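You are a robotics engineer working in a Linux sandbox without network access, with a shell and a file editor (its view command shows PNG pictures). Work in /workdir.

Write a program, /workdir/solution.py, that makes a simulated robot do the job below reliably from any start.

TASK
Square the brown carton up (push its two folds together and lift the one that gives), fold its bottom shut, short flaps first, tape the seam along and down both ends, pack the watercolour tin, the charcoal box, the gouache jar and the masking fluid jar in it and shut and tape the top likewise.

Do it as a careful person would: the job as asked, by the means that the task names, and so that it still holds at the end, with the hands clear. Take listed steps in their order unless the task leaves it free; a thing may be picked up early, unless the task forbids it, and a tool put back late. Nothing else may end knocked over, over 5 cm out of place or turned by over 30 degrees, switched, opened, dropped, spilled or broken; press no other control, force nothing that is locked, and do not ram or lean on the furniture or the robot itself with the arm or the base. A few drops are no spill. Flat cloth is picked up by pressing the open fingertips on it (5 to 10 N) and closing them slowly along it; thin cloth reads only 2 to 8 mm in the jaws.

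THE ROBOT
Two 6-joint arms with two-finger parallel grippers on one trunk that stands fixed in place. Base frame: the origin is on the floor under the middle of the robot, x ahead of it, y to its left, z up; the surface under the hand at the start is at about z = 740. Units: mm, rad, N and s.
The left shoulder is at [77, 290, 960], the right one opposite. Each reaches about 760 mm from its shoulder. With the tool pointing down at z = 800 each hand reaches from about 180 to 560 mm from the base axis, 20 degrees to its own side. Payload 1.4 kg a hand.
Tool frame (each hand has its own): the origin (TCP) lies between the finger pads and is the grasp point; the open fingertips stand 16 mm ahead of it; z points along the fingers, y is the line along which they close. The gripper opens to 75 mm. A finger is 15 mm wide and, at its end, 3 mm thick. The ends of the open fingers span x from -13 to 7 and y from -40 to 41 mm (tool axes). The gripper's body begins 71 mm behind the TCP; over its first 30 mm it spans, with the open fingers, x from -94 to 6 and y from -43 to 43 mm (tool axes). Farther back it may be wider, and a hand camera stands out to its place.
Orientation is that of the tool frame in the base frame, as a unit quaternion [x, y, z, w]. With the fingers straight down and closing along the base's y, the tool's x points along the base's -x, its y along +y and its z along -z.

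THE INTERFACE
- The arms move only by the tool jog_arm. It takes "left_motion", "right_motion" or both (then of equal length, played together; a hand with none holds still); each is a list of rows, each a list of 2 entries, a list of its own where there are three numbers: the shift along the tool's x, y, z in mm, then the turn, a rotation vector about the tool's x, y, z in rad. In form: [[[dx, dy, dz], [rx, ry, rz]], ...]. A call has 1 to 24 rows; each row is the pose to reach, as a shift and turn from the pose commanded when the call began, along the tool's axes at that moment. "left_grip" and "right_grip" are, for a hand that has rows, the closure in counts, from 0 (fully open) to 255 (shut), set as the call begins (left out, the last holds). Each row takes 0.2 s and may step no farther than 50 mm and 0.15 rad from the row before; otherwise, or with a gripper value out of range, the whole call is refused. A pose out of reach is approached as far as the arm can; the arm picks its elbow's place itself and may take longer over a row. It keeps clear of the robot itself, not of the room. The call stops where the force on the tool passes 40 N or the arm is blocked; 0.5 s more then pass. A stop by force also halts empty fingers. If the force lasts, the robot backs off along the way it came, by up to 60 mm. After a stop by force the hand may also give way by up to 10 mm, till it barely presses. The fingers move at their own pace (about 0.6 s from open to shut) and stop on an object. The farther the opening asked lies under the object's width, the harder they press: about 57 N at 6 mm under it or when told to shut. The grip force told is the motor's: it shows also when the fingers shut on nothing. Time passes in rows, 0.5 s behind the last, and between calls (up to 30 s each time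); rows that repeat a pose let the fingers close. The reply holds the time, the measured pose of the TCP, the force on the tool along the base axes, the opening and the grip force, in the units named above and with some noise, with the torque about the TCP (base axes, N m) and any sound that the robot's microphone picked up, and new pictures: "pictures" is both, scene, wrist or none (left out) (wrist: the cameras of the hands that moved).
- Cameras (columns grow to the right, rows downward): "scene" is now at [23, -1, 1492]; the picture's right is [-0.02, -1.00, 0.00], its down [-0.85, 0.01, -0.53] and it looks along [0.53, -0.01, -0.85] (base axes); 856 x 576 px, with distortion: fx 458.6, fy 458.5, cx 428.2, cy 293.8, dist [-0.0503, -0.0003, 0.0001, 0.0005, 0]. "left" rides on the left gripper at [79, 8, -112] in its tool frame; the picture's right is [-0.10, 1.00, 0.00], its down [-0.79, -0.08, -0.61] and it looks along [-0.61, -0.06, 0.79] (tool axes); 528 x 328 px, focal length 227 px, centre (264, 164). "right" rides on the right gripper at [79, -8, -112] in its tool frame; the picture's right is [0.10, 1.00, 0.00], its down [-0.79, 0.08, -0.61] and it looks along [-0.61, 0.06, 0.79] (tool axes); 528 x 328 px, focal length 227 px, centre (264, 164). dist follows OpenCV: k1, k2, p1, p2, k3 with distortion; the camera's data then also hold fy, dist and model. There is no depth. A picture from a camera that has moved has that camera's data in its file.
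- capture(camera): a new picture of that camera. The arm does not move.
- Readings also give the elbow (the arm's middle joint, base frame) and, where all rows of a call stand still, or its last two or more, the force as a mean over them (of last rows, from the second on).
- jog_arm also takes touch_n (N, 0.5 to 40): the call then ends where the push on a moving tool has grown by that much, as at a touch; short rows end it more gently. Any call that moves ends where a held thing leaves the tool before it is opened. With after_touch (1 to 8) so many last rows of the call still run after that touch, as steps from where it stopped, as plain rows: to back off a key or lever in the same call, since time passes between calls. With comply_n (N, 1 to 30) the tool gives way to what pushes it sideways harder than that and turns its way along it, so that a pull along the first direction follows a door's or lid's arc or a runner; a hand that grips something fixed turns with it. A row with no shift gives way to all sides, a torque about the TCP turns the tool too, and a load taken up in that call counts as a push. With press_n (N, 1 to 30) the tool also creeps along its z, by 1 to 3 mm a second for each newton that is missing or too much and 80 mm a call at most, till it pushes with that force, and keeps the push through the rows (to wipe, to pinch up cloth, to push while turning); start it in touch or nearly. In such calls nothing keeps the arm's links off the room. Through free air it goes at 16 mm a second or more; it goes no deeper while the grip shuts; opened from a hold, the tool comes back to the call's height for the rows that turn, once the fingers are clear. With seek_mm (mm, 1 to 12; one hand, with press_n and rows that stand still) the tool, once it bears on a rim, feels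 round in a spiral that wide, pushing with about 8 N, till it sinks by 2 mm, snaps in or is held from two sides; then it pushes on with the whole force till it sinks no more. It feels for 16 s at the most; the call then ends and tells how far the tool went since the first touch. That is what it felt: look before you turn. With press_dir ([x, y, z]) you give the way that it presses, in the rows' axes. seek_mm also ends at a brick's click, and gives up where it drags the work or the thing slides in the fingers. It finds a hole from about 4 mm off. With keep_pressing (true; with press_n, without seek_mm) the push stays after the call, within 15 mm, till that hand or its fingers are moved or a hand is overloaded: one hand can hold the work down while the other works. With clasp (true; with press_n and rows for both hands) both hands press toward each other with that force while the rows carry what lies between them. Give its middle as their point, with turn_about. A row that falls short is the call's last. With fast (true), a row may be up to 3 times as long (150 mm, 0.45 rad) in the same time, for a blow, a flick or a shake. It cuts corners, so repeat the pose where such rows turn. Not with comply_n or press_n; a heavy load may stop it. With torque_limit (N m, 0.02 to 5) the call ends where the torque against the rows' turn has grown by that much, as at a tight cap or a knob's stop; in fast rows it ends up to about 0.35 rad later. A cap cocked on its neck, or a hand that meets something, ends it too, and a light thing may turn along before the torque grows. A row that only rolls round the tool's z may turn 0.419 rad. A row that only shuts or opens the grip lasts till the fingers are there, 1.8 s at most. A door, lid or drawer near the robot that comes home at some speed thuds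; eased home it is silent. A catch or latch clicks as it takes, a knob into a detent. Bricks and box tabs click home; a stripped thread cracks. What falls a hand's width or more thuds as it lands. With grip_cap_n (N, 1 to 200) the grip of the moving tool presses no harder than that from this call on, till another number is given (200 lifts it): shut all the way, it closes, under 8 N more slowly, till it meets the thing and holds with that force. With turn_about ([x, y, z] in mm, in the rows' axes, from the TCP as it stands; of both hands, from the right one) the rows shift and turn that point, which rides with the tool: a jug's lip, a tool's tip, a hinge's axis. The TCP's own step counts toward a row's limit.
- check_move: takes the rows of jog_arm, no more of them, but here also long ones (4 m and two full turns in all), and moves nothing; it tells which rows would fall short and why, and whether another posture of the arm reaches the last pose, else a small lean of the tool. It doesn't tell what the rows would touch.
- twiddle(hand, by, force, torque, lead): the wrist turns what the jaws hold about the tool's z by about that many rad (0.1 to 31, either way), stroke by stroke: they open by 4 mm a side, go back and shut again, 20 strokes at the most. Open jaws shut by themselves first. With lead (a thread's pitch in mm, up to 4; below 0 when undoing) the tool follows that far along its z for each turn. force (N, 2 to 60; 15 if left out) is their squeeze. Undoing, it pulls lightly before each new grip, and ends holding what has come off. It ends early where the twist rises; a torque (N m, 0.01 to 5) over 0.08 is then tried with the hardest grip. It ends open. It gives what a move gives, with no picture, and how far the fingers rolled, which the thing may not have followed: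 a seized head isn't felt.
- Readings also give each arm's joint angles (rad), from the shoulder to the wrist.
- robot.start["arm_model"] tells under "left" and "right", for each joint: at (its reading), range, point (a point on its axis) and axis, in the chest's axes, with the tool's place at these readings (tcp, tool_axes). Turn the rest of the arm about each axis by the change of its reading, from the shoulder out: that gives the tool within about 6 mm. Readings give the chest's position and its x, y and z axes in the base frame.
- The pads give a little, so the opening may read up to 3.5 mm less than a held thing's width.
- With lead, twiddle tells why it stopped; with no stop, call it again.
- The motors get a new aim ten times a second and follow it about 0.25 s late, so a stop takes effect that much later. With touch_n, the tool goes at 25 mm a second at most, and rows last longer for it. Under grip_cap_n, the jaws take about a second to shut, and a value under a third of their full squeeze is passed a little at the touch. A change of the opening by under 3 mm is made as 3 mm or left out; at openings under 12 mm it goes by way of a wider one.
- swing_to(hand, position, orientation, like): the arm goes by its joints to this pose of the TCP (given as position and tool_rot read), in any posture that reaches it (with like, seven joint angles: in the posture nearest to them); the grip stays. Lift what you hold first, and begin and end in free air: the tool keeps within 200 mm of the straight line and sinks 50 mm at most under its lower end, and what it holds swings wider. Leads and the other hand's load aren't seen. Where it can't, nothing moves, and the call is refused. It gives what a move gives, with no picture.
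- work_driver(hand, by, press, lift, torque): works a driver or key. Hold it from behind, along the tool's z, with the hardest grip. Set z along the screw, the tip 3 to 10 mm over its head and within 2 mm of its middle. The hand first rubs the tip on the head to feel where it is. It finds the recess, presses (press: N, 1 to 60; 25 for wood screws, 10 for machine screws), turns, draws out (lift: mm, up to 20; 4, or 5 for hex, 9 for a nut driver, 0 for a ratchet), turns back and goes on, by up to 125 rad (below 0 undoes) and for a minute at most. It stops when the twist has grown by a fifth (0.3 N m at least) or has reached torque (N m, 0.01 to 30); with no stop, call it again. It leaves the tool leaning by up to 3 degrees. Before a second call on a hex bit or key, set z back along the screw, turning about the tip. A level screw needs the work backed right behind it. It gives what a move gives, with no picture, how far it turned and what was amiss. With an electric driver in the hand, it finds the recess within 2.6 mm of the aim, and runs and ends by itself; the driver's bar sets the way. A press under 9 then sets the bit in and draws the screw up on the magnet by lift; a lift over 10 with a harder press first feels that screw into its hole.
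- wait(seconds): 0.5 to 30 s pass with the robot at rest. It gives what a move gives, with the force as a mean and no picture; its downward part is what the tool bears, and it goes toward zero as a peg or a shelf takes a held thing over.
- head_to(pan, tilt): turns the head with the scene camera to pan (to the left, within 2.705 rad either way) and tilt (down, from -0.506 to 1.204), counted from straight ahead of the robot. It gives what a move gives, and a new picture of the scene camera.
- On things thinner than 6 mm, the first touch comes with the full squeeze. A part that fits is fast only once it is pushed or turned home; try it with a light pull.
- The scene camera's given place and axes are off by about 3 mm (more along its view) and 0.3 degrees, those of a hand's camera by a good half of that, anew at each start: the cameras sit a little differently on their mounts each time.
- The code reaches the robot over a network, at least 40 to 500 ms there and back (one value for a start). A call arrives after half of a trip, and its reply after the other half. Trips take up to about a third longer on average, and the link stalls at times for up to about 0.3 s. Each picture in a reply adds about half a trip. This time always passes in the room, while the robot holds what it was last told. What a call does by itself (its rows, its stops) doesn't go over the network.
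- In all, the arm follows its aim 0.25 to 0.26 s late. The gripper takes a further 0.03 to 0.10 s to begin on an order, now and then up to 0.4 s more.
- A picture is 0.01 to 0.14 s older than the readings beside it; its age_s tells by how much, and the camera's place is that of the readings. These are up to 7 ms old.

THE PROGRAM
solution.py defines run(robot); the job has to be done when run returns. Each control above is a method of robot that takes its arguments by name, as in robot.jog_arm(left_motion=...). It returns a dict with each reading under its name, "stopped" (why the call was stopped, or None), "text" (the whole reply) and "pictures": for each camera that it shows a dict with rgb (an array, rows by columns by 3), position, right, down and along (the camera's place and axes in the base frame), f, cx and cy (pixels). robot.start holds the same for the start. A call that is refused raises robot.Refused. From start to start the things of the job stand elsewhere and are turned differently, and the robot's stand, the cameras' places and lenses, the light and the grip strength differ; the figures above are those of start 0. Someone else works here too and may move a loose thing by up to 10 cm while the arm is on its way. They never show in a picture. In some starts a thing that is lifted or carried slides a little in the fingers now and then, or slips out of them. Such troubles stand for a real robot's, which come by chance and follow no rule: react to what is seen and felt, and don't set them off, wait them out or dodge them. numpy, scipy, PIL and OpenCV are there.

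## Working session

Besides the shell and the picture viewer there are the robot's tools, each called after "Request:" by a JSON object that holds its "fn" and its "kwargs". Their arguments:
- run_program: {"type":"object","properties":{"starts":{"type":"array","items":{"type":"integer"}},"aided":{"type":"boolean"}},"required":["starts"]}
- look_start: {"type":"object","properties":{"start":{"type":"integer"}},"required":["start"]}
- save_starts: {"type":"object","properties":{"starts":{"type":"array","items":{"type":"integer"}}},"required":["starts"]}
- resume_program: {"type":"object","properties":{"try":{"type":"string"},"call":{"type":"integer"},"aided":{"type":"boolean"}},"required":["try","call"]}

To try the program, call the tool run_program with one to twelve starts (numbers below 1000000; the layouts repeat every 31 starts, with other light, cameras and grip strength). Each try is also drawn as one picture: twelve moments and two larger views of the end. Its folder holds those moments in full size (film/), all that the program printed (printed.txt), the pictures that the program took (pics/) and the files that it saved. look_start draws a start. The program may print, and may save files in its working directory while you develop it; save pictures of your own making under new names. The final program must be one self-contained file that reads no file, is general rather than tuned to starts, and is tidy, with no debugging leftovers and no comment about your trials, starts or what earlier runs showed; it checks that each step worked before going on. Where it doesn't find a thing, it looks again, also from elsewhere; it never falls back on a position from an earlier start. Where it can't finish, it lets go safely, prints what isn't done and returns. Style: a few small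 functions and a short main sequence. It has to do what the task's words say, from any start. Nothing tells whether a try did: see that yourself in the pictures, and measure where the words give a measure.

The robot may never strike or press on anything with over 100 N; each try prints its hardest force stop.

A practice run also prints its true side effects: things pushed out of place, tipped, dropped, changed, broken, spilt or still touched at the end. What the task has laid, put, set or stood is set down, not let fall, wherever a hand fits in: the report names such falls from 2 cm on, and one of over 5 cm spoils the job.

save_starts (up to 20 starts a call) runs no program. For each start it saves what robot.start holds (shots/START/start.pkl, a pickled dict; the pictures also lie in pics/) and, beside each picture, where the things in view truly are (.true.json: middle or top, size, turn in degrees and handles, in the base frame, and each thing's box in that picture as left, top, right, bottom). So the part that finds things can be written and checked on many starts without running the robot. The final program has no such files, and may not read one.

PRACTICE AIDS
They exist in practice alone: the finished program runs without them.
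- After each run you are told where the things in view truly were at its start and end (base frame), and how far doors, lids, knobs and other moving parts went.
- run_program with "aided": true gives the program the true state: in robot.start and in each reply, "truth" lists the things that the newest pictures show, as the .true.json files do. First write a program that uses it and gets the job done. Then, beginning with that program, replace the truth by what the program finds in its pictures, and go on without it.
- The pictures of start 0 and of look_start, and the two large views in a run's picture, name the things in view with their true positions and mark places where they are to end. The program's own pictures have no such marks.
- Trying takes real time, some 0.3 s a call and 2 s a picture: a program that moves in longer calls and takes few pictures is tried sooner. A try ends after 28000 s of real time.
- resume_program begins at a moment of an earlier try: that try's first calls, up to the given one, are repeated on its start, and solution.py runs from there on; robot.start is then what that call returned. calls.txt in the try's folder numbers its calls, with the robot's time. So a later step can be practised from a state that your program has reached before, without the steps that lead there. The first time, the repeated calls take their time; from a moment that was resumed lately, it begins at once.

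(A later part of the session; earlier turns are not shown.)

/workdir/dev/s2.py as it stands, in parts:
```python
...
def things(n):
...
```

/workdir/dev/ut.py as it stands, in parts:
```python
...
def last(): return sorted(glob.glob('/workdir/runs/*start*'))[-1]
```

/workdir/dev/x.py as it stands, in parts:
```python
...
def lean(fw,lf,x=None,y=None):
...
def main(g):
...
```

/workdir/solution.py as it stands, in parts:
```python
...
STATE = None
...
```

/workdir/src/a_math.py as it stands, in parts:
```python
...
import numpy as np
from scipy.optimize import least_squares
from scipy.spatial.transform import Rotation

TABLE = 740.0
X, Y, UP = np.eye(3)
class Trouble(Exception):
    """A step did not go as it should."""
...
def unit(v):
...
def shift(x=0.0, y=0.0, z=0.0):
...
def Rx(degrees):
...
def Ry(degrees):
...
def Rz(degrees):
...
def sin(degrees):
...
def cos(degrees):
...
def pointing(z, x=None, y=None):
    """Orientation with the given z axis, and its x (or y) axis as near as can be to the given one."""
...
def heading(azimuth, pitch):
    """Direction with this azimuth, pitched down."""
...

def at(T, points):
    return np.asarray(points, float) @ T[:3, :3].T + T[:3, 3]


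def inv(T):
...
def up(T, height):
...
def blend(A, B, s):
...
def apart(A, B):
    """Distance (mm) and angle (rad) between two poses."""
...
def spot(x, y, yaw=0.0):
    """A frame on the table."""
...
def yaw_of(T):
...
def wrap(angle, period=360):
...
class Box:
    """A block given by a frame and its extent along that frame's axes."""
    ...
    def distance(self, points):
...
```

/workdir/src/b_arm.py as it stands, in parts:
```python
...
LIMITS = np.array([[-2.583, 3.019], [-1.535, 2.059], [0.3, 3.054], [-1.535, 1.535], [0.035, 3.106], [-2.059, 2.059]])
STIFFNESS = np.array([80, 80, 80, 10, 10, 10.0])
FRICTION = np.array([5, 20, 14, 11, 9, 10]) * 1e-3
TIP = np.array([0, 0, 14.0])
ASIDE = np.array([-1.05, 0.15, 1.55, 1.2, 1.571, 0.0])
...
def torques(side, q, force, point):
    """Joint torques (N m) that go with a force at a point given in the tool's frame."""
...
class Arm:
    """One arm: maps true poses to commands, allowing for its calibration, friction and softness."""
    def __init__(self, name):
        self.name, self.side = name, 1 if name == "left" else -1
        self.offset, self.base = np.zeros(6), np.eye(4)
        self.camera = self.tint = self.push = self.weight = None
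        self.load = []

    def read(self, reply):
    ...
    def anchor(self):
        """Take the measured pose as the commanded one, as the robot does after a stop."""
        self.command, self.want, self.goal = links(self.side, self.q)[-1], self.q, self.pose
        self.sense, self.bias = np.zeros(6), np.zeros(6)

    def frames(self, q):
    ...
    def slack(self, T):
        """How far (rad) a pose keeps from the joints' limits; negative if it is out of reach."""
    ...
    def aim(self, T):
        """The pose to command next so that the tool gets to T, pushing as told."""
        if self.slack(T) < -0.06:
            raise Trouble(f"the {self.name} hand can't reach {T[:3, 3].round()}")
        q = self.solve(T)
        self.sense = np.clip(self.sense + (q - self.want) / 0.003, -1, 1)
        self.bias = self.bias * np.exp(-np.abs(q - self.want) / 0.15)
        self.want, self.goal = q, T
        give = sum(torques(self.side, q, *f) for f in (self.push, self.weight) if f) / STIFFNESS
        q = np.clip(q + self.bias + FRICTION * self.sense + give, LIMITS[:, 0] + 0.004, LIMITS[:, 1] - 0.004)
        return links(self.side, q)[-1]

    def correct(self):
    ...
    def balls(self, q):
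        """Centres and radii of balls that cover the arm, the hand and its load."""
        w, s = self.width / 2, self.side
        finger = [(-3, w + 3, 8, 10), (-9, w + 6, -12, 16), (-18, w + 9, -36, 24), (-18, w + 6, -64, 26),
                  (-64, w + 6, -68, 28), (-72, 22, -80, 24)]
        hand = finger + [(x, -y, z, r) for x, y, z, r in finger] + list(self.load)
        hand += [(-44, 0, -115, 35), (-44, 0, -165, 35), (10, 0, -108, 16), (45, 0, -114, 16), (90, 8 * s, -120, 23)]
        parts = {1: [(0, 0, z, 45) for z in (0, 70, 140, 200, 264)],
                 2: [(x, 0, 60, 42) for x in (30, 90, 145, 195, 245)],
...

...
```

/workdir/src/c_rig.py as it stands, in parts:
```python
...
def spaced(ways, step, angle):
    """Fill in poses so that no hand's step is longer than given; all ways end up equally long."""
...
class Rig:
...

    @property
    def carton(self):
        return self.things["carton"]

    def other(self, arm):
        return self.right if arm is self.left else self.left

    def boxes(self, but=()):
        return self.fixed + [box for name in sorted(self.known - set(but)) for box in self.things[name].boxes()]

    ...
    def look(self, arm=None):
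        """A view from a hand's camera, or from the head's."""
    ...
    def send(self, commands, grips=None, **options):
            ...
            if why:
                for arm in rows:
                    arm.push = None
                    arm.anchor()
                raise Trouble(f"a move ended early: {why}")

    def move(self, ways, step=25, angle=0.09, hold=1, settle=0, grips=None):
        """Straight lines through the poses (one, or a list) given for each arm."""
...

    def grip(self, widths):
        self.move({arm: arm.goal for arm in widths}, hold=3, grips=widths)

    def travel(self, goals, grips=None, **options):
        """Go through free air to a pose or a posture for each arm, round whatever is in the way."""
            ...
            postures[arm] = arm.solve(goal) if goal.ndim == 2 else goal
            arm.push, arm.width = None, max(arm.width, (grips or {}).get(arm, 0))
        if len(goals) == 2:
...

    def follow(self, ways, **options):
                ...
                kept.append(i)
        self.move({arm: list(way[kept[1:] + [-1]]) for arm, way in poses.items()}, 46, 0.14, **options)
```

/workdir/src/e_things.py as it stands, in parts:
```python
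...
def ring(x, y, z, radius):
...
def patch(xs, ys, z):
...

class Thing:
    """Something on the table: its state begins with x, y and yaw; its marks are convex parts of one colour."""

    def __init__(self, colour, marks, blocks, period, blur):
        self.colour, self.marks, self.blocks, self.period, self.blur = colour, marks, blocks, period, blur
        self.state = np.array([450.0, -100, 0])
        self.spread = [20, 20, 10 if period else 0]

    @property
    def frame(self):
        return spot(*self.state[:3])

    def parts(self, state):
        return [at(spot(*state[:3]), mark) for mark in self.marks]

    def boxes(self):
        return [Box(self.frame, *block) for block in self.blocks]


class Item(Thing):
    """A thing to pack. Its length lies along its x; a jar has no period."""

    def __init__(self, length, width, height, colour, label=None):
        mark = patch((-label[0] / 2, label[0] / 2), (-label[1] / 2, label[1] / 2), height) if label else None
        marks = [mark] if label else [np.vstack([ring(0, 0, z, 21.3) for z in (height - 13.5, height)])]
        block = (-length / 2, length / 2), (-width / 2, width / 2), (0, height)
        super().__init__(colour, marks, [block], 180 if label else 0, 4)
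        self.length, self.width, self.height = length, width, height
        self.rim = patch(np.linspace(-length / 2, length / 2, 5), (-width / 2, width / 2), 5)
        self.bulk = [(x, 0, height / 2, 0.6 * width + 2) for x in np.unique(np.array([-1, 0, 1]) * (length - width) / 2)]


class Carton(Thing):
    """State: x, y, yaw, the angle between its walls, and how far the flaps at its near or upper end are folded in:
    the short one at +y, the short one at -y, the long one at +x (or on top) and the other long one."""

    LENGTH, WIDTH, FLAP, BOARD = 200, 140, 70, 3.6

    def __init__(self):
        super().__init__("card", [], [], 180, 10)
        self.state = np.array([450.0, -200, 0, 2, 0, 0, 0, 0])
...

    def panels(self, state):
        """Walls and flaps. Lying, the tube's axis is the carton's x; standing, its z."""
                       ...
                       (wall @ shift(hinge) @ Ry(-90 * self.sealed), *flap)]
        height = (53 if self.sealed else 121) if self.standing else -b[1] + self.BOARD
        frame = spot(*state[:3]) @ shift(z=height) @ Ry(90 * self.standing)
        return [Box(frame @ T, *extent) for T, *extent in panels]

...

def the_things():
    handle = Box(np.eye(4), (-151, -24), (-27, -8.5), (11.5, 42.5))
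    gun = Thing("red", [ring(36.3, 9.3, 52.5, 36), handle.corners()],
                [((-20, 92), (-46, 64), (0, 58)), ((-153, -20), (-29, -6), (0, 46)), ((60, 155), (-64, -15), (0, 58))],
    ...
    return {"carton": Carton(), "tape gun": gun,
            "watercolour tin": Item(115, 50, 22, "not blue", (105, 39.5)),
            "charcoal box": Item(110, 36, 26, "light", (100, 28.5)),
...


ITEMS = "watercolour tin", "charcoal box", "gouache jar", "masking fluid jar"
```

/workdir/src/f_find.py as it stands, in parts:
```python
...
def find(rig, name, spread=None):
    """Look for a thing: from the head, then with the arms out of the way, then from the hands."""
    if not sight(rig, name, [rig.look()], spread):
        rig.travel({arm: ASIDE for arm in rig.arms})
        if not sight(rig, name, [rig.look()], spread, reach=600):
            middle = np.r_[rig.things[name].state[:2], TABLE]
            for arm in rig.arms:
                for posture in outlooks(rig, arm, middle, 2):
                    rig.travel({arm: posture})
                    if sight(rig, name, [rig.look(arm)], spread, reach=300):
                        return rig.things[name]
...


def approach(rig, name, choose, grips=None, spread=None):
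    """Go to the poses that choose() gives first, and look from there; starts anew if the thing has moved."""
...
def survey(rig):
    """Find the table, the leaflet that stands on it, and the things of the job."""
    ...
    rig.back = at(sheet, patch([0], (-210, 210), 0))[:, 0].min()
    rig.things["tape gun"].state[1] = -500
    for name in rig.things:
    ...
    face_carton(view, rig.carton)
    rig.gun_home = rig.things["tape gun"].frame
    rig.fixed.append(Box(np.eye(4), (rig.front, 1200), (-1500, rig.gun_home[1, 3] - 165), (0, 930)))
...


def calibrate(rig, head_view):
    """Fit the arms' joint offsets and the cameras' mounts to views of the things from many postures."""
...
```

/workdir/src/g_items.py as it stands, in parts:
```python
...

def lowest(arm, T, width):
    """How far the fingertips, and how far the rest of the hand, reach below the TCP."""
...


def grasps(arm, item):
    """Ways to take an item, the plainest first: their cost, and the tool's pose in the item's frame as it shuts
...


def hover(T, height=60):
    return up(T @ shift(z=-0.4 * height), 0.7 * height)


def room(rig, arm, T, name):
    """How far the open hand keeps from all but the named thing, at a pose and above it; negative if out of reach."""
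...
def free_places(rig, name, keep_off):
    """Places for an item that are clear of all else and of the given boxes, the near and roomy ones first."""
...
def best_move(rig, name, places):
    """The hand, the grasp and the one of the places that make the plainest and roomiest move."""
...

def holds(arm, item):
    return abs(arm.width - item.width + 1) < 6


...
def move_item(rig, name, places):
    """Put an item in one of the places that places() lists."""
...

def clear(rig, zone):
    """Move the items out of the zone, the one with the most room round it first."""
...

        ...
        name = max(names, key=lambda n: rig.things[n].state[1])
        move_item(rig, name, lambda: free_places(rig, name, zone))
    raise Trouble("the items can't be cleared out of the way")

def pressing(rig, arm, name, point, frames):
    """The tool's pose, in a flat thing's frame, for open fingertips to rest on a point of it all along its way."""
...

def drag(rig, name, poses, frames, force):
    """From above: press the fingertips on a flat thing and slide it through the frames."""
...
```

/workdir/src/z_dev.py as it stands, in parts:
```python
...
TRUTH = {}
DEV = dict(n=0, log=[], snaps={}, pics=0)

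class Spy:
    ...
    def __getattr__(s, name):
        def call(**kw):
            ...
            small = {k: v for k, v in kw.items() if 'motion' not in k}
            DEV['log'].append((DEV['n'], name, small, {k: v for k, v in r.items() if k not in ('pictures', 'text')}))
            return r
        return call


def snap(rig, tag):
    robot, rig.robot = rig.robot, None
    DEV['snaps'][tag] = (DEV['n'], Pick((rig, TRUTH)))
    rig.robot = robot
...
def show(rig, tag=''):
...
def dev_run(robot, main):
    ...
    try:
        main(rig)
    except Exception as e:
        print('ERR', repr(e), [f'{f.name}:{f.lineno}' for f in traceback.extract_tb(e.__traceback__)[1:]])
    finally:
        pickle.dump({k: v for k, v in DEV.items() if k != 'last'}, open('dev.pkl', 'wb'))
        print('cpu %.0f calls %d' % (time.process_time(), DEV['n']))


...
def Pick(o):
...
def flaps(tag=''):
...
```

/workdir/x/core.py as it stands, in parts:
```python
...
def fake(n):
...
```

```bash
cd /workdir
python3 - <<'E'
import re
def sub(f,a,b,n=1):
    s=open(f).read(); assert a in s,(f,a); open(f,'w').write(s.replace(a,b) if n==0 else s.replace(a,b,n))
sub('src/a_math.py','from scipy.optimize import least_squares\n','')
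sub('src/a_math.py','''def at(T, points):''','''def lean(ahead, left, x=-X):
    """Orientation that points down, and by these angles ahead and to the left."""
    return pointing([sin(ahead) / cos(ahead), sin(left) / cos(left), -1], x=x)


def fingertip(frame, point, orientation, contact=(0, 0, 16)):
    """The tool's pose that puts a point of the fingers at a point of a frame."""
    return frame @ shift(*point) @ orientation @ shift(*np.negative(contact))


def at(T, points):''')
sub('src/b_arm.py','''        self.camera = self.tint = self.push = self.weight = None
        self.load = []
''','''        self.camera = self.tint = None
        self.push, self.point = np.zeros(3), TIP
        self.held, self.grasp = None, np.eye(4)
''')
sub('src/b_arm.py','''        give = sum(torques(self.side, q, *f) for f in (self.push, self.weight) if f) / STIFFNESS
        q = np.clip(q + self.bias + FRICTION * self.sense + give, LIMITS[:, 0] + 0.004, LIMITS[:, 1] - 0.004)
''','''        torque = torques(self.side, q, self.push, self.point)
        if self.held:
            torque += torques(self.side, q, self.held.weight * UP, at(inv(self.grasp), self.held.middle))
        q = q + self.bias + FRICTION * self.sense + torque / STIFFNESS
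        q = np.clip(q, LIMITS[:, 0] + 0.004, LIMITS[:, 1] - 0.004)
''')
sub('src/b_arm.py','''        hand = finger + [(x, -y, z, r) for x, y, z, r in finger] + list(self.load)
''','''        hand = finger + [(x, -y, z, r) for x, y, z, r in finger]
        hand += [(*at(inv(self.grasp), ball[:3]), ball[3]) for ball in (self.held.bulk if self.held else [])]
''')
sub('src/b_arm.py','''        self.sense, self.bias = np.zeros(6), np.zeros(6)
''','''        self.sense, self.bias, self.push = np.zeros(6), np.zeros(6), np.zeros(3)
''')
sub('src/b_arm.py','''        self.push, self.point = np.zeros(3), TIP
''','''        self.point = TIP
''')
sub('src/c_rig.py','''                for arm in rows:
                    arm.push = None
                    arm.anchor()
''','''                for arm in rows:
                    arm.anchor()
''')
s=open('src/c_rig.py').read()
a=s.index('    def move(self'); b=s.index('    def grip(self')
s=s[:a]+'''    def move(self, ways, push=None, step=25, angle=0.09, hold=1, settle=0, grips=None):
        """Straight lines through the poses (one, or a list) of each arm, while its push goes over to the given one."""
        ways = spaced({arm: [arm.goal] + (way if isinstance(way, list) else [way]) for arm, way in ways.items()},
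                      step, angle)
        changes = {arm: (push or {}).get(arm, arm.push) - arm.push for arm in ways}
        count = max(max(len(ways[arm]), int(np.linalg.norm(changes[arm]) / 4)) for arm in ways)
        commands = {arm: [] for arm in ways}
        for arm, way in ways.items():
            for T in way + way[-1:] * (count - len(way)):
                arm.push = arm.push + changes[arm] / count
                commands[arm].append(arm.aim(T))
        self.send({arm: way + way[-1:] * hold for arm, way in commands.items()}, grips)
        for _ in range(settle):
            for arm in ways:
                arm.correct()
            self.send({arm: [arm.aim(arm.goal)] * 2 for arm in ways})

    def relax(self, ways, **options):
        """Move on, and stop pushing."""
        self.move(ways, dict.fromkeys(ways, np.zeros(3)), **options)

'''+s[b:]
s=s.replace("arm.push, arm.width = None, max(","arm.push, arm.width = np.zeros(3), max(")
s=s.replace("for arm, way in poses.items()}, 46, 0.14, **options)","for arm, way in poses.items()}, None, 46, 0.14, **options)")
s=s.replace('''    def other(self, arm):''','''    @property
    def gun(self):
        return self.things["tape gun"]

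    def both(self, value):
        """A value for each arm, given as a function of its side."""
        return {arm: value(arm.side) for arm in self.arms}

    def other(self, arm):''')
open('src/c_rig.py','w').write(s)

s=open('src/e_things.py').read()
a=s.index('class Thing:'); b=s.index('class Carton(')
s=s[:a]+'''class Thing:
    """Something on the table: its state begins with x, y and yaw; its marks are convex parts of one colour."""

    def __init__(self, colour, marks, blocks, period, blur):
        self.colour, self.marks, self.blocks, self.period, self.blur = colour, marks, blocks, period, blur
        self.state, self.level = np.array([450.0, -100, 0]), 0
        self.spread = [20, 20, 10 if period else 0]

    @property
    def frame(self):
        return up(spot(*self.state[:3]), self.level)

    def expect(self, frame):
        self.state = np.r_[frame[:2, 3], yaw_of(frame), self.state[3:]]

    def parts(self, state):
        return [at(up(spot(*state[:3]), self.level), mark) for mark in self.marks]

    def boxes(self):
        return [Box(self.frame, *block) for block in self.blocks]


class Item(Thing):
    """A thing to pack. Its length lies along its x; a jar has no period."""

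    def __init__(self, length, width, height, colour, label=None):
        mark = patch((-label[0] / 2, label[0] / 2), (-label[1] / 2, label[1] / 2), height) if label else None
        marks = [mark] if label else [np.vstack([ring(0, 0, z, 21.3) for z in (height - 13.5, height)])]
        block = (-length / 2, length / 2), (-width / 2, width / 2), (0, height)
        super().__init__(colour, marks, [block], 180 if label else 0, 4)
        self.width, self.height, self.weight, self.middle = width, height, 0.8, (0, 0, height / 2)
        self.rim = patch(np.linspace(-length / 2, length / 2, 5), (-width / 2, width / 2), 5)
        self.bulk = [(x * (length - width) / 2, 0, height / 2, 0.6 * width) for x in (-1, 0, 1)]

    def ways_to_hold(self):
        """Where fingers may take it: the way they come from, the place along it, and a twist and a tilt."""
        if self.period:
            return [(Rz(azimuth) @ shift(along), abs(along) / 40, twist, tilt) for azimuth in (0, 180)
                    for along in (0, -20, 20, -38, 38) for twist in (0, -14, 14, -28, 28) for tilt in (0, -12, 12)]
        return [(Rz(azimuth), 0, 0, tilt) for azimuth in range(0, 360, 15) for tilt in (0, -12, 12)]


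class Gun(Thing):
    """The tape gun. It lies on its side, with the handle toward its -x."""

    ROLLER = np.array([141.5, -50.5, 29])

    def __init__(self):
        handle = Box(np.eye(4), (-151, -24), (-27, -8.5), (11.5, 42.5))
        blocks = ((-20, 92), (-46, 64), (0, 58)), ((-153, -20), (-29, -6), (0, 46)), ((60, 155), (-64, -15), (0, 58))
        super().__init__("red", [ring(36.3, 9.3, 52.5, 36), handle.corners()], blocks, 360, 8)
        self.width, self.height, self.weight, self.middle = 22.5, 39, 3.2, (20, 0, 29)
        self.bulk = [(36 + x, 9 + y, 29, 36) for x in (-20, 20) for y in (-20, 20)]
        self.bulk += [(125, -42, 29, 34), (-60, -17, 27, 20), (-135, -17, 27, 20)]

    def ways_to_hold(self):
        return [(shift(-72, -17.5), 0, 0, 0)]


'''+s[b:]
a=s.index('def the_things'); b=s.index('            "watercolour tin": Item')
s=s[:a]+'''def the_things():
    return {"carton": Carton(), "tape gun": Gun(),
'''+s[b:]
s=s.replace('''        height = (53 if self.sealed else 121) if self.standing else -b[1] + self.BOARD
        frame = spot(*state[:3]) @ shift(z=height) @ Ry(90 * self.standing)
''','''        frame = spot(*state[:3]) @ shift(z=self.middle(state)) @ Ry(90 * self.standing)
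''').replace('''    def panels(self, state):''','''    def middle(self, state):
        """The height of the walls' middle."""
        return (53 if self.sealed else 121) if self.standing else self.WIDTH / 2 * sin(state[3]) + self.BOARD

    @property
    def top(self):
        """A frame in the middle of the standing carton's upper end, as high as that is when shut."""
        return up(self.frame, self.middle(self.state) + 53)

    def panels(self, state):''')
open('src/e_things.py','w').write(s)

sub('src/f_find.py','rig.things["tape gun"].state[1] = -500','rig.gun.state[1] = -500')
sub('src/f_find.py','rig.gun_home = rig.things["tape gun"].frame','rig.gun_home = rig.gun.frame')

s=open('src/g_items.py').read()
a=s.index('def grasps('); b=s.index('def hover(')
s=s[:a]+'''def grasps(arm, thing):
    """Ways to take a thing, the plainest first: their cost, and the tool's pose in the thing's frame as it shuts
    and once it has shut."""
    found = []
    for (place, cost, twist, tilt), pitch in itertools.product(thing.ways_to_hold(), PITCHES):
        hand = Ry(-pitch) @ pointing(-UP, x=-X)
        turned = place @ Rz(twist) @ hand @ Rx(tilt)
        tips, rest = lowest(arm, turned, 75)
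        height = max(tips + 4, rest + 5, thing.height - 14)
        if height - lowest(arm, turned, -thing.width)[0] < thing.height - 12:
            cost += abs(pitch) / 40 + abs(twist) / 12 + abs(tilt) / 10
            found.append((cost, up(turned, height), up(place @ hand, height)))
    return sorted(found, key=lambda way: way[0])


'''+s[b:]
s=s.replace('''def lowest(arm''','''PITCHES = -15, 0, 12, 24, 34, 42, 48, 52, 56, 60


def lowest(arm''',1)
a=s.index('def holds('); b=s.index('def clear(')
s=s[:a]+'''def check_hold(arm, name):
    if abs(arm.width - arm.held.width + 1) > 6:
        raise Trouble(f"the {name} isn't in the fingers")


def pick(rig, arm, name, shut, held):
    """From above a thing: go down, shut the fingers on it and lift it."""
    T = rig.things[name].frame @ shut
    rig.move({arm: hover(T, 30)}, settle=1)
    rig.move({arm: T}, step=10)
    rig.grip({arm: 0})
    arm.held, arm.grasp = rig.things[name], held
    check_hold(arm, name)
    rig.known.discard(name)
    rig.move({arm: up(T, 30)}, step=15)


def put(rig, arm, name, place):
    """Carry the held thing to a place on the table and set it down."""
    T = place @ arm.grasp
    rig.travel({arm: up(T, 30)}, settle=1)
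    check_hold(arm, name)
    rig.move({arm: T}, step=10)
    arm.held = None
    rig.move({arm: up(T, -1.5)})
    rig.grip({arm: 75})
    rig.move({arm: hover(T)})
    rig.things[name].expect(place)
    rig.known.add(name)


def move_thing(rig, name, places):
    """Put a thing in one of the places that places() lists; gives where it was taken from."""
    def choose():
        arm, shut, held, place = best_move(rig, name, places())
        return {arm: hover(rig.things[name].frame @ shut), rig.other(arm): ASIDE}, arm, shut, held, place

    _, arm, shut, held, place = approach(rig, name, choose, 75)
    origin = rig.things[name].frame
    pick(rig, arm, name, shut, held)
    put(rig, arm, name, place)
    return origin


'''+s[b:]
s=s.replace("        move_item(rig, name, lambda: free_places(rig, name, zone))","        attempt(rig, move_thing, name, lambda: free_places(rig, name, zone))")
a=s.index('def drag(')
s=s[:a]+'''def drag(rig, name, poses, frames):
    """From above: press the fingertips on a flat thing and slide it through the frames."""
    start = rig.things[name].frame
    rig.move({arm: up(start @ T, 3) for arm, T in poses.items()}, step=15)
    rig.move({arm: start @ T for arm, T in poses.items()}, dict.fromkeys(poses, -6 * UP), hold=2)
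    rig.move({arm: [F @ T for F in frames] for arm, T in poses.items()}, step=14, angle=0.06, settle=1)
    rig.relax({arm: hover(frames[-1] @ T) for arm, T in poses.items()})
    rig.things[name].expect(frames[-1])
'''
open('src/g_items.py','w').write(s)
E
cat > src/h_square.py <<'E'


# ---------------------------------------------------------------- squaring the carton up

def flat_way(rig):
    """The frames that the flat carton passes as it is slid, and then turned, to where both hands reach its folds."""
    now = rig.carton.frame
    depth = max(121 * cos(a) + 172 * abs(sin(a)) for a in np.linspace(0, yaw_of(now), 7))
    middle = min(rig.work[0, 3], rig.back - depth - 20), np.clip(rig.gun_home[1, 3] + 350, -230, -110)
    slid, turned = spot(*middle, yaw_of(now)), spot(*middle)
    return [blend(A, B, s) for A, B in ((now, slid), (slid, turned)) for s in np.linspace(0, 1, 7)]


def work_zone(rig):
    """The room that the standing carton takes as it is turned."""
    return [Box(rig.work @ Rz(yaw), (-75, 75), (-105, 105), (0, 240)) for yaw in (-15, 0, 20, 40, 60, 80)]


def flat_zone(rig):
    """The room that the flat carton takes on its way, and the left hand at its fold."""
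    way = flat_way(rig)
    return [Box(F, (-121, 121), (-172, 172), (0, 15)) for F in way] + [Box(way[-1], (-10, 100), (0, 280), (0, 99))]


def place_flat(rig):
    """Clear the items away and slide the flat carton into place: with both hands, where the left one reaches it."""
    def choose():
        frames = [F for F in flat_way(rig) if abs(wrap(yaw_of(F) - rig.carton.state[2])) < 45]
        halfway = inv(blend(frames[0], frames[-1], 0.5))[:3, :3]
        try:
            poses = {arm: pressing(rig, arm, "carton", halfway @ (-10, 95 * arm.side, 11), frames) for arm in rig.arms}
        except Trouble:
            frames = frames[:7]
            poses = {rig.right: pressing(rig, rig.right, "carton", (0, 0, 11), frames)}
        return {arm: hover(frames[0] @ poses[arm]) if arm in poses else ASIDE for arm in rig.arms}, poses, frames

    for _ in range(6):
        clear(rig, work_zone(rig) + flat_zone(rig))
        if max(np.divide(apart(rig.carton.frame, flat_way(rig)[-1]), (15, 0.13))) < 1:
            return
        drag(rig, "carton", *approach(rig, "carton", choose, 75)[1:])
        find(rig, "carton")
    raise Trouble("the flat carton can't be slid into place")


def feel_table(rig, poses):
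    """Touch the table with the shut fingertips, and correct the arms' heights by it."""
    rig.move(poses, step=12)
    rig.move({arm: up(T, 730 - at(T, TIP)[2]) for arm, T in poses.items()}, step=5, hold=2)
    for arm in poses:
        arm.base = up(arm.base, TABLE - at(arm.pose, patch((-13, 7), (-3, 3), 16))[:, 2].min())
        arm.goal = arm.frames(arm.want)[-1]


def square_up(rig):
    """Push the two folds together, lift the right one, and bend the walls past square so that they spring back to it."""
    carton, left, right = rig.carton, rig.left, rig.right

    def finger(y, z, tilt):
        return fingertip(carton.frame, (0, y, z), Rx(tilt) @ pointing(-UP, y=Y))

    def at_folds(gap, height=0):
        return {left: finger(172 + gap, 3 + height, -16), right: finger(-172 - gap, 9 + height, 40)}

    def on_wall(angle, radius, gap):
        inward, height = arc(angle - 90, radius, gap)
        return finger(inward - 30, height + 3, 40)

    def squeeze(angle, force):
        diagonal = carton.frame[:3, :3] @ unit([0, 200 + 140 * cos(angle), -140 * sin(angle)])
        return {left: -force * diagonal * (1, 1, 0), right: force * diagonal}

    place_flat(rig)
    approach(rig, "carton", lambda: [at_folds(13, 55)], 0)
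    feel_table(rig, at_folds(13, 8))
    rig.move(at_folds(13, 8), step=12)
    rig.move(at_folds(11), step=5, settle=1)
    rig.move(at_folds(0), squeeze(0, 3), step=5)
    rig.move(at_folds(0), squeeze(0, 30))
    for angle, force, radius, gap, tilt in ((7, 30, 141, 0, 16), (14, 26, 141, 0, 16), (25, 18, 141, 0, 16),
                                            (40, 11, 141, 0, 16), (60, 6, 141, 1, 20), (80, 3, 138, 3, 30),
                                            (95, 2, 135, 4, 40), (110, 1.5, 130, 4, 50), (124, 1, 122, 4, 50)):
        rig.move({left: finger(172, 3, -tilt), right: on_wall(angle, radius, gap)}, squeeze(angle, force), step=10)
        spy(rig, "square", angle)
    rig.relax({left: [finger(205, 40, -50), finger(280, 180, -50)]})
    rig.move({right: [on_wall(angle, 118, 4) for angle in (130, 140, 150)]}, step=10, hold=2)
    spy(rig, "square", 150)
    rig.relax({right: [finger(y, z, 40) for y, z in ((45, 110), (15, 145), (-20, 185))]}, step=15)
    carton.expect(carton.frame @ shift(y=72))
    carton.state[3] = 85
    rig.travel({arm: ASIDE for arm in rig.arms})
    if find(rig, "carton", (20, 20, 10, 10, 0, 0, 0, 0)).state[3] < 70:
        raise Trouble("the carton isn't square")
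E
cat > src/i_turn.py <<'E'


# ---------------------------------------------------------------- moving the carton between both hands

def clasping(rig, frame, pitches, toes, gap=0):
    """Both hands with their fingers aslant on the end walls, on either side of a frame's origin."""
    poses = {}
    for arm, pitch, toe in zip(rig.arms, pitches, toes):
        along = heading(0, pitch)
        hand = pointing(sin(toe) * along - arm.side * cos(toe) * Y, x=np.cross(Y, along))
        poses[arm] = fingertip(frame, (0, arm.side * (103 + gap), 0), hand, (-1, -9 * np.sign(hand[:3, 1] @ along), 14))
    return poses


def carry(rig, way, force):
    """Clasp the carton and move it. way() lists the frames between the fingertips, with the hands' pitches and toes."""
    def above(frame, *stance):
        return clasping(rig, up(frame, 70), *stance, 45)

    def squeeze(frame):
        return rig.both(lambda side: -side * force * frame[:3, 1])

    approach(rig, "carton", lambda: [above(*way()[0])], 12)
    stages = way()
    rig.move(clasping(rig, *stages[0], 14), settle=1)
    rig.move(clasping(rig, *stages[0]), step=5, hold=0)
    rig.move(clasping(rig, *stages[0]), squeeze(stages[0][0]), hold=2)
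    for stage in stages[1:]:
        rig.move(clasping(rig, *stage), squeeze(stage[0]), step=12, hold=0)
        spy(rig, "carry", 0)
    rig.relax(clasping(rig, *stages[-1], 25), step=12)
    rig.move(above(*stages[-1]))


def tip_over(rig):
    """Give the carton a quarter turn away from the robot, and set it down at the work place."""
    carton = rig.carton

    def way():
        corners = at(inv(carton.frame), np.vstack(carton.parts(carton.state)))
        pivot = corners[:, 2].max() - 24
        end = rig.work @ shift(pivot - carton.middle(carton.state))
        stages = [(0, 0)] + [(angle, 14 + angle / 6) for angle in range(0, 91, 15)] + [(90, -3)]
        return [(up(blend(carton.frame, end, angle / 90), lift - at(Ry(angle), corners - pivot * UP)[:, 2].min()),
                 [30 + angle * 75 / 90] * 2, (48, 48)) for angle, lift in stages]

    carry(rig, way, 10)
    carton.sealed, carton.standing = carton.sealed or carton.standing, not carton.standing
    carton.state[4:] = 0
    carton.expect(rig.work)
    find(rig, "carton", (20, 20, 10, 8, 0, 0, 0, 0))


def swivel(rig, yaw):
    """Slide the standing carton to the work place, turned by this angle."""
    carton, goal = rig.carton, rig.work @ Rz(yaw)

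    def stage(share, lift):
        frame = blend(carton.frame, goal, share)
        turned = np.clip(yaw_of(frame) / 55, 0, 1)
        return up(frame, carton.top[2, 3] - TABLE - 37 + lift), (45, 40 - 12 * turned), (48, 52 + 6 * turned)

    for _ in range(3):
        if max(np.divide(apart(carton.frame, goal), (22, 0.14))) < 1:
            return
        carry(rig, lambda: [stage(0, 0)] + [stage(s, 4) for s in np.linspace(0, 1, 6)[1:]] + [stage(1, -1)], 8)
        carton.expect(goal)
        find(rig, "carton")
    raise Trouble("the carton can't be turned")


def lead_by_flap(rig, goal):
    """Slide and turn the open carton with the right hand, by its near long flap."""
    carton, hand = rig.carton, rig.right

    def pinch(frame):
        inward, height = arc(carton.state[7], 54, 0)
        return frame @ shift(inward - 72, 0, carton.top[2, 3] - TABLE + height) @ pointing(-UP, x=-Y)

    for _ in range(3):
        if max(np.divide(apart(carton.frame, goal), (22, 0.14))) < 1:
            return
        approach(rig, "carton", lambda: [{hand: up(pinch(carton.frame), 65), rig.left: ASIDE}], 50)
        rig.move({hand: pinch(carton.frame)}, step=15)
        rig.grip({hand: 0})
        if not 1 < hand.width < 8:
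            raise Trouble("the fingers missed the flap")
        rig.move({hand: [pinch(blend(carton.frame, goal, s)) for s in np.linspace(0, 1, 8)]}, step=14, angle=0.07, settle=1)
        rig.grip({hand: 50})
        rig.move({hand: up(pinch(goal), 65)})
        carton.expect(goal)
        find(rig, "carton")
    raise Trouble("the carton can't be slid into place")
E
cat > src/j_flaps.py <<'E'


# ---------------------------------------------------------------- the flaps

def arc(angle, radius, gap):
    """How far inward and upward of its hinge a point lies that keeps a gap behind a folded flap."""
    return radius * sin(angle) - gap * cos(angle), radius * cos(angle) + gap * sin(angle)


def at_short_flaps(rig, inward, height, tilt):
    top = rig.carton.top
    return rig.both(lambda side: fingertip(top, (-5, side * (101 - inward), height - 6), lean(15, -side * tilt)))


def on_short_flaps(rig, angle, force):
    return rig.both(lambda side: force * rig.carton.frame[:3, :3] @ (0, -side * cos(angle), -sin(angle)))


def see_flaps(rig, shorts=None, longs=None):
    """Look how far the flaps are folded in, beginning with the angles that are expected."""
    spread = [10, 10, 5, 3, 0, 0, 0, 0]
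    for first, angle in ((4, shorts), (6, longs)):
        if angle is not None:
            rig.carton.state[first:first + 2], spread[first:first + 2] = angle, (12, 12)
    rig.travel({arm: ASIDE for arm in rig.arms})
    return find(rig, "carton", spread).state[4:]


def open_short_flaps(rig):
    """Bend the short flaps outward, to make room for the hand."""
    approach(rig, "carton", lambda: [at_short_flaps(rig, 26, 110, 10)], 0)
    rig.move(at_short_flaps(rig, 24, 55, 10), settle=1)
    for angle, force in ((0, 1), (-25, 3), (-55, 4), (-85, 4), (-112, 4)):
        rig.move(at_short_flaps(rig, *arc(angle, 55, -4), 10), on_short_flaps(rig, angle, -force), step=12, hold=0)
    spy(rig, "open", 0)
    rig.relax(at_short_flaps(rig, *arc(-60, 55, -4), 10), step=15, hold=0)
    rig.move(at_short_flaps(rig, -15, 105, 10))
    if see_flaps(rig, shorts=-58)[:2].max() > -40:
        raise Trouble("the short flaps don't stay bent out")


def fold_short_flaps(rig):
    """Fold both short flaps in, and so far down that they spring back to level."""
    start = min(rig.carton.state[4:6].min(), 0)
    outward, low = arc(start, 58, 24)
    approach(rig, "carton", lambda: [at_short_flaps(rig, outward - 22, low + 30, 35 - start / 3)], 0)
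    rig.move(at_short_flaps(rig, outward, low, 35 - start / 3), settle=1)
    for angle in np.linspace(start, 140, 8):
        force = 3.5 * (angle > start)
        tilt = np.interp(angle, (-60, 0, 60, 140), (55, 35, 25, 18))
        rig.move(at_short_flaps(rig, *arc(angle, 56, np.interp(angle, (90, 140), (5, 0))), tilt),
                 on_short_flaps(rig, angle, force), step=12, hold=2 * (angle == 140))
    spy(rig, "shorts", 0)
    rig.relax(at_short_flaps(rig, 45, -10, 18), step=15, hold=0)
    rig.move(at_short_flaps(rig, 45, 50, 25), hold=0)
    rig.move(at_short_flaps(rig, 25, 100, 35))
    if see_flaps(rig, shorts=88)[:2].min() < 60:
        raise Trouble("the short flaps don't stay folded")


def fold_long_flaps(rig):
    """Fold both long flaps down at once; they spring half way back."""
    def at_flaps(inward, height, along=0):
        return rig.both(lambda side: fingertip(rig.carton.top, (side * (inward - 71), side * along, height - 2),
                                               lean(20, -side * 54, x=side * Y)))

    approach(rig, "carton", lambda: [at_flaps(-24, 98, 20)], 0)
    rig.move(at_flaps(-22, 56), settle=1)
    extra = rig.both(lambda side: np.zeros(3))
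    for angle, force in ((0, 1), (8, 4), (18, 5.5), (30, 6), (42, 6), (55, 6), (68, 6), (80, 6), (90, 6), (92, 6)):
        push = {arm: extra[arm] + force * rig.carton.frame[:3, :3] @ (arm.side * cos(angle), 0, -sin(angle))
                for arm in rig.arms}
        rig.move(at_flaps(*arc(angle, 56, 6), angle / 12), push, step=12)
        extra = {arm: extra[arm] + 0.15 * (arm.goal - arm.pose)[:3, 3] for arm in rig.arms}
    spy(rig, "longs", 0)
    rig.relax(at_flaps(42, 78, 18), step=12, hold=0)
    rig.move(at_flaps(25, 90, 110))
    if see_flaps(rig, longs=49)[2:].min() < 35:
        raise Trouble("the long flaps don't stay folded")
E
cat > src/k_tape.py <<'E'


# ---------------------------------------------------------------- taping

GUN_GRASP = shift(-48, -17.5, 25) @ Ry(-15) @ pointing(-UP, x=X)


def gun_parks(rig):
    """Places where the gun lies turned so that the right hand can take it for taping, clear of the carton."""
    places = []
    for x, y, yaw in itertools.product((450, 430, 410, 470), (-450, -470, -430, -490, -410), (70, 60, 80)):
        place = spot(x, y, yaw)
        balls = np.array(rig.gun.bulk)
        gaps = [box.distance(at(place, balls[:, :3])) - balls[:, 3] for box in rig.boxes(but=["tape gun"])[1:]]
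        if np.min(gaps) > 15 and room(rig, rig.right, place @ GUN_GRASP, "tape gun") > 5:
            places.append((abs(x - 450) / 60 + abs(y + 455) / 40 + abs(yaw - 70) / 20, place))
    return sorted(places, key=lambda place: place[0])


def take_gun(rig):
    """Take the gun for taping; if it doesn't lie right for that, turn it first."""
    hand = rig.right
    if room(rig, hand, rig.gun.frame @ GUN_GRASP, "tape gun") < 0:
        origin = move_thing(rig, "tape gun", lambda: gun_parks(rig))
        rig.gun_home = origin if abs(yaw_of(origin) - yaw_of(rig.gun_home)) < 30 else rig.gun_home
    approach(rig, "tape gun", lambda: [{hand: hover(rig.gun.frame @ GUN_GRASP)}], 75)
    pick(rig, hand, "tape gun", GUN_GRASP, GUN_GRASP)
    spy(rig, "gun", 0)


def hold_shut(rig):
    """Press both long flaps down with the left hand's open fingers, at the end of the seam that is taped last."""
    def astride(height):
        return {rig.left: fingertip(rig.carton.top, (0, 70, height), pointing(heading(-90, 45), x=-UP), (7, 0, 16))}

    approach(rig, "carton", lambda: [astride(95)], 75)
    rig.move(astride(70), settle=1)
    for height, force, width in ((45, 1, 75), (30, 5, 70), (15, 8, 60), (0, 12, 50)):
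        rig.move(astride(height), {rig.left: -force * UP}, step=8, grips={rig.left: width})
    rig.carton.state[4:] = 90
    if not sight(rig, "carton", [rig.look()], (8, 8, 4, 2, 0, 0, 0, 0), reach=0):
        raise Trouble("the flaps aren't held shut")


def hold_aside(rig):
    """Shift the left hand from the seam to the far flap, out of the gun's way."""
    def on_flap(*point):
        return fingertip(rig.carton.top, point, pointing(heading(-150, 45), x=Y))

    rig.relax({rig.left: up(rig.left.goal, 25)})
    rig.move({rig.left: [on_flap(60, 70, 40), on_flap(52, 20, 15)]}, settle=1, grips={rig.left: 0})
    rig.move({rig.left: on_flap(52, 20, 0)}, step=6, hold=0)
    rig.move({rig.left: rig.left.goal}, {rig.left: -12 * UP})


def lay_tape(rig):
    """Roll the gun up one end wall, along the seam and down the other wall, and part the tape."""
    hand, top = rig.right, rig.carton.top
    hand.point = at(inv(hand.grasp), Gun.ROLLER)

    def pose(y, z, tilt):
        return top @ shift(0, y, z) @ Rx(tilt) @ pointing(-X, x=-UP) @ shift(*-Gun.ROLLER) @ hand.grasp

    def roll(y, z, tilt, along=0, down=0, **options):
        rig.move({hand: pose(y, z, tilt)}, {hand: top[:3, :3] @ (0, along, -down)}, step=6, angle=0.05, **options)
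        check_hold(hand, "tape gun")
        spy(rig, "roll", (y, z, tilt, *at(inv(top) @ hand.pose, hand.point)))
        return at(inv(top) @ hand.pose, hand.point)

    rig.travel({hand: pose(-175, 0, 10)})
    rig.move({hand: pose(-135, -45, 10)}, settle=1)
    roll(-114, -45, 10, 1)
    roll(-114, -45, 10, 5, hold=3)
    roll(-114, -16, 10, 4)
    for z in range(-8, 25, 4):
        if roll(-114, z, 10, 1.2)[1] > -109:
            break
    roll(-104, 13, 5)
    roll(-101, 12, 5, 0, 4)
    roll(-15, 12, -10, 0.5, 4)
    hold_aside(rig)
    roll(50, 12, -30, 0.5, 4)
    roll(90, 12, -56, 0.5, 3)
    for y in range(94, 135, 4):
        if roll(y, 12, -56, 0.5, 1.5)[2] < 8:
            break
    roll(y, -1, -56)
    roll(114, -5, -56, -1)
    roll(114, -5, -56, -4, hold=2)
    roll(114, -48, -56, -4)
    roll(114, -8, -56, -3)
    roll(135, -20, -56)
    rig.move({hand: [pose(140, 50, -25), pose(-100, 80, 0)]})
    spy(rig, "parted", 0)


def tape_seam(rig):
    swivel(rig, 55)
    take_gun(rig)
    hold_shut(rig)
    lay_tape(rig)
    put(rig, rig.right, "tape gun", rig.gun.frame)
    rig.relax({rig.left: up(rig.left.goal, 60)})
    rig.right.point = TIP
    if see_flaps(rig, longs=90)[2:].min() < 80:
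        raise Trouble("the tape doesn't hold the flaps")


def return_gun(rig):
    move_thing(rig, "tape gun", lambda: [(0, rig.gun_home)])
E
cat > src/l_pack.py <<'E'


# ---------------------------------------------------------------- packing

# Each item's place across and along the carton, and where along it the fingers hold it.
SLOTS = {"watercolour tin": (29, 25, -33), "charcoal box": (-33, 25, -31),
         "gouache jar": (29, -68, 0), "masking fluid jar": (-29, -68, 0)}
FLOOR, TILT = 8, 16


def packing_place(rig):
    """Where the carton's length points to the right shoulder, which lets the upright hand fit in."""
    x, y = max(410, rig.front + 105), -185
    return spot(x, y, np.degrees(np.arctan2(y + 300, x - 60)) - 90)


def upright_grasp(rig, name, frame):
    """How the right hand can take an item for packing if it lies at this frame: the room it has, and its pose."""
    item = rig.things[name]
    held = shift(SLOTS[name][2], 0, max(20, item.height - 14)) @ pointing(-UP, x=-X)
    poses = [Rz(azimuth) @ held for azimuth in range(0, 360, item.period or 30)]
    gaps = [room(rig, rig.right, frame @ T, name) for T in poses]
    best = int(np.argmax([min(gap, 15) + 5 * min(rig.right.slack(frame @ T), 0.5) for gap, T in zip(gaps, poses)]))
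    return gaps[best], poses[best], held


def handover_places(rig, name):
    near = [entry for entry in free_places(rig, name, []) if np.hypot(*(entry[1][:2, 3] - (60, -300))) < 475]
    return list(itertools.islice((entry for entry in near[:500] if upright_grasp(rig, name, entry[1])[0] > 12), 60))


def pack(rig, name):
    """Bring an item within the right hand's reach, and set it down in its place in the carton."""
    item, hand, (across, along, _) = rig.things[name], rig.right, SLOTS[name]

    def choose():
        if upright_grasp(rig, name, item.frame)[0] < 2:
            move_thing(rig, name, lambda: handover_places(rig, name))
        _, shut, held = upright_grasp(rig, name, item.frame)
        return {hand: hover(item.frame @ shut), rig.left: ASIDE}, shut, held

    def slot():
        lifted = shift(across, along, FLOOR + item.width / 2 * sin(TILT))
        return rig.carton.frame @ lifted @ Ry(-TILT * np.sign(across)) @ Rz(90) @ hand.grasp

    def mouth(height):
        return up(slot() @ shift(z=-100), height)

    pick(rig, hand, name, *approach(rig, name, choose, 75)[1:])
    approach(rig, "carton", lambda: [{hand: mouth(75)}])
    rig.move({hand: mouth(0)}, settle=1)
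    check_hold(hand, name)
    spy(rig, "mouth", 0)
    rig.move({hand: slot()}, step=12, hold=2)
    spy(rig, "slot", 0)
    hand.held = None
    rig.grip({hand: item.width + 11})
    rig.move({hand: [mouth(0), mouth(75)]}, step=18)
    item.expect(rig.carton.frame @ shift(across, along) @ Rz(90))
    item.level = FLOOR
    rig.known.add(name)
    seen = sight(rig, name, [rig.look(hand), rig.look()], reach=0)
    rig.known.discard(name)
    spy(rig, "packed", seen)
E
cat > src/y_main.py <<'E'


# ---------------------------------------------------------------- the job

def let_go(rig):
    """Set down what the hands hold, and take them out of the way."""
    for arm in rig.arms:
        arm.anchor()
        arm.point = TIP
        if arm.held and arm.width > arm.held.width - 7:
            rig.move({arm: up(arm.goal, TABLE + arm.grasp[2, 3] - arm.goal[2, 3])}, step=10)
        arm.held = None
    rig.grip(rig.both(lambda side: 75))
    rig.move({arm: hover(arm.goal, 50) for arm in rig.arms})
    rig.travel({arm: ASIDE for arm in rig.arms})


def attempt(rig, step, *arguments):
    """Do a step; after a trouble, let go, look at everything anew and try again."""
    for tries_left in (2, 1, 0):
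        try:
            return step(rig, *arguments)
        except Trouble as trouble:
            print(f"{step.__name__}: {trouble}")
            let_go(rig)
            if not tries_left:
                raise
            view = rig.look()
            for name, thing in rig.things.items():
                if not thing.level:
                    sight(rig, name, [view], reach=250)


def get_ready(rig):
    calibrate(rig, survey(rig))


def steps(rig):
    close = [(fold_short_flaps,), (fold_long_flaps,), (tape_seam,)]
    yield from [(get_ready,), (square_up,), (tip_over,), *close, (swivel, 0), (tip_over,), (tip_over,)]
    yield from [(open_short_flaps,), (lead_by_flap, packing_place(rig)), *((pack, name) for name in ITEMS)]
    yield from [(lead_by_flap, rig.work), *close, (return_gun,)]
E
python3 - <<'E'
s=open('/workdir/src/z_dev.py').read()
s=s.replace('''            DEV['log'].append((DEV['n'], name, small, {k: v for k, v in r.items() if k not in ('pictures', 'text')}))
''','''            DEV['log'].append((DEV['n'], name, small, {k: v for k, v in r.items() if k not in ('pictures', 'text')}))
            if name == 'jog_arm' and 'rig' in DEV:
                DEV['arms'].append((DEV['n'], [(a.name, a.want, a.sense, a.bias, a.push, bool(a.held), a.goal, a.offset, a.base) for a in DEV['rig'].arms if a.name + '_motion' in kw]))
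''').replace("DEV = dict(n=0, log=[], snaps={}, pics=0)","""DEV = dict(n=0, log=[], snaps={}, pics=0, arms=[], text=[])
_print = print


def print(*a, end='\\n'):
    DEV['text'].append(' '.join(map(str, a)))
    if globals().get('DRY'): _print(*a)
""")
s=s.replace('''    try:
        main(rig)
''','''    DEV['rig'] = rig
    try:
        main(rig)
''').replace('''        pickle.dump({k: v for k, v in DEV.items() if k != 'last'}, open('dev.pkl', 'wb'))
        print('cpu %.0f calls %d' % (time.process_time(), DEV['n']))
''','''        rig.look()
        pickle.dump({k: v for k, v in DEV.items() if k not in ('last', 'rig')}, open('dev.pkl', 'wb'))
        open('log.txt', 'w').write('\\n'.join(DEV['text']) + '\\n')
        _print(DEV['text'][-1][:200], 'cpu %.0f' % time.process_time())
        robot.head_to(pan=2.5, tilt=-0.5)
''')
s+='''

def spy(rig, tag, value):
    if globals().get('DRY'): return
    if tag == 'roll':
        heard, rig.heard = rig.heard, []
        return print('  roll #%d' % DEV['n'], ','.join('%d' % round(v) for v in value[:3]), '->', ','.join('%d' % round(v) for v in value[3:]), heard or '')
    if tag in SPY:
        rig.look(rig.right) if tag in ('gun', 'mouth', 'slot') else rig.look()
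        flaps(f'  {tag} {value}')
    show(rig, f'  {tag} {value}')
    if tag == 'parted': print('  heard', rig.heard)


SPY = 'gun', 'slot', 'open', 'shorts', 'longs', 'parted'


def carton_error(rig):
    c, t = rig.carton, TRUTH.get('inside')
    print('  carton', c.state, 'standing' * c.standing, 'sealed' * c.sealed)
    flaps('  true')


def job(rig, last=99, retry=True):
    first = int(STATE[2]) if STATE else 0
    for i, (step, *arguments) in enumerate(steps(rig)):
        if first <= i <= last:
            snap(rig, str(i))
            print('STEP', i, step.__name__, *[a for a in arguments if np.ndim(a) == 0])
            attempt(rig, step, *arguments) if retry else step(rig, *arguments)
            carton_error(rig)
    snap(rig, str(last + 1))
    print('DONE')
'''
s=s.replace("DEV['snaps'][tag] = (DEV['n'], Pick((rig, TRUTH)))","DEV['snaps'][tag] = (DEV['n'], None if globals().get('DRY') else Pick((rig, TRUTH)))")
open('/workdir/src/z_dev.py','w').write(s)
E
cat > x/dry2.py <<'E'
# kinematic dry run of the whole job on true layouts, with collision warnings: dry2.py n [n...]
import core,sys,time
from core import *
core.DRY=True; P=core._print
def go(n):
    rig=fake(n); st=rig.robot.start; clock=[0]; warn={}; now=['']
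    class R:
        start=st
        def __getattr__(s,k):
            def f(**kw):
                clock[0]+=0.2*max([len(v) for k,v in kw.items() if 'motion' in k]+[0])+.7
                for a in rig.arms:
                    if a.name+'_grip' in kw:
                        a.width=75*(1-kw[a.name+'_grip']/255); fr=sys._getframe(); names=[]
                        while fr: names.append(fr.f_code.co_name); fr=fr.f_back
                        if 'pick' in names: a.width=min((t for k,t in rig.things.items() if k!='carton'),key=lambda t:np.hypot(*(t.state[:2]-a.goal[:2,3]))).width-1
                        elif 'lead_by_flap' in names and a.width<1: a.width=3
                    a.q=a.want
                return dict(stopped=None)
            return f
    rig.robot=R(); rig.look=lambda arm=None:None
    def sight(rig,name,*a,**k): rig.known.add(name); return True
    core.sight=sight; core.feel_table=lambda rig,poses: rig.move(poses); core.print=lambda *a,**k:None
    old=core.Arm.aim
    def aim(a,T):
        r=old(a,T); fr=sys._getframe(); names=[]
        while fr: names.append(fr.f_code.co_name); fr=fr.f_back
        where=next(k for k in names if k not in ('aim','move','relax','grip','follow','<dictcomp>','<listcomp>','roll'))
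        def note(k,v,lim):
            if v<lim: warn[now[0],where,a.name[0],k]=min(warn.get((now[0],where,a.name[0],k),99),round(float(v),2 if k=='slack' else None))
        note('slack',a.slack(T),0.03)
        if where!='travel':
            c,rad=a.balls(a.want); c,rad=c[3:],rad[3:]
            for k,b in zip(('trunk','pole','leaflet','kit'),rig.fixed[1:]): note(k,(b.distance(c)-rad).min(),5)
            for k in rig.known-{'carton'}:
                if where not in('pick','put') and not rig.things[k].level: note(k[:5],min((b.distance(c)-rad).min() for b in rig.things[k].boxes()),0)
        return r
    core.Arm.aim=aim; t0=time.time()
    try:
        for i,(step,*args) in enumerate(steps(rig)):
            now[0]=i
            if i: step(rig,*args)
    except Trouble as e: warn['FAIL',now[0]]=str(e),[f.name for f in traceback.extract_tb(e.__traceback__)[1:]]
    core.Arm.aim=old
    P(n,'t=%d cpu %d'%(clock[0],time.time()-t0),'; '.join(' '.join(map(str,k))+' '+str(v) for k,v in warn.items()),flush=True)
for n in sys.argv[1:]: go(int(n))
E
cd x; python3 dry2.py 1 5 8
```

```text
1 t=96 cpu 3 FAIL 2 ("the right hand can't reach [ 455. -226.  909.]", ['tip_over', 'carry', 'move', 'aim', 'aim'])
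5 t=141 cpu 6 2 carry r slack -0.04; FAIL 2 ("the right hand can't reach [ 455. -252.  909.]", ['tip_over', 'carry', 'move', 'aim', 'aim'])
8 t=130 cpu 5 FAIL 2 ("the right hand can't reach [ 470. -214.  894.]", ['tip_over', 'carry', 'move', 'aim', 'aim'])
```

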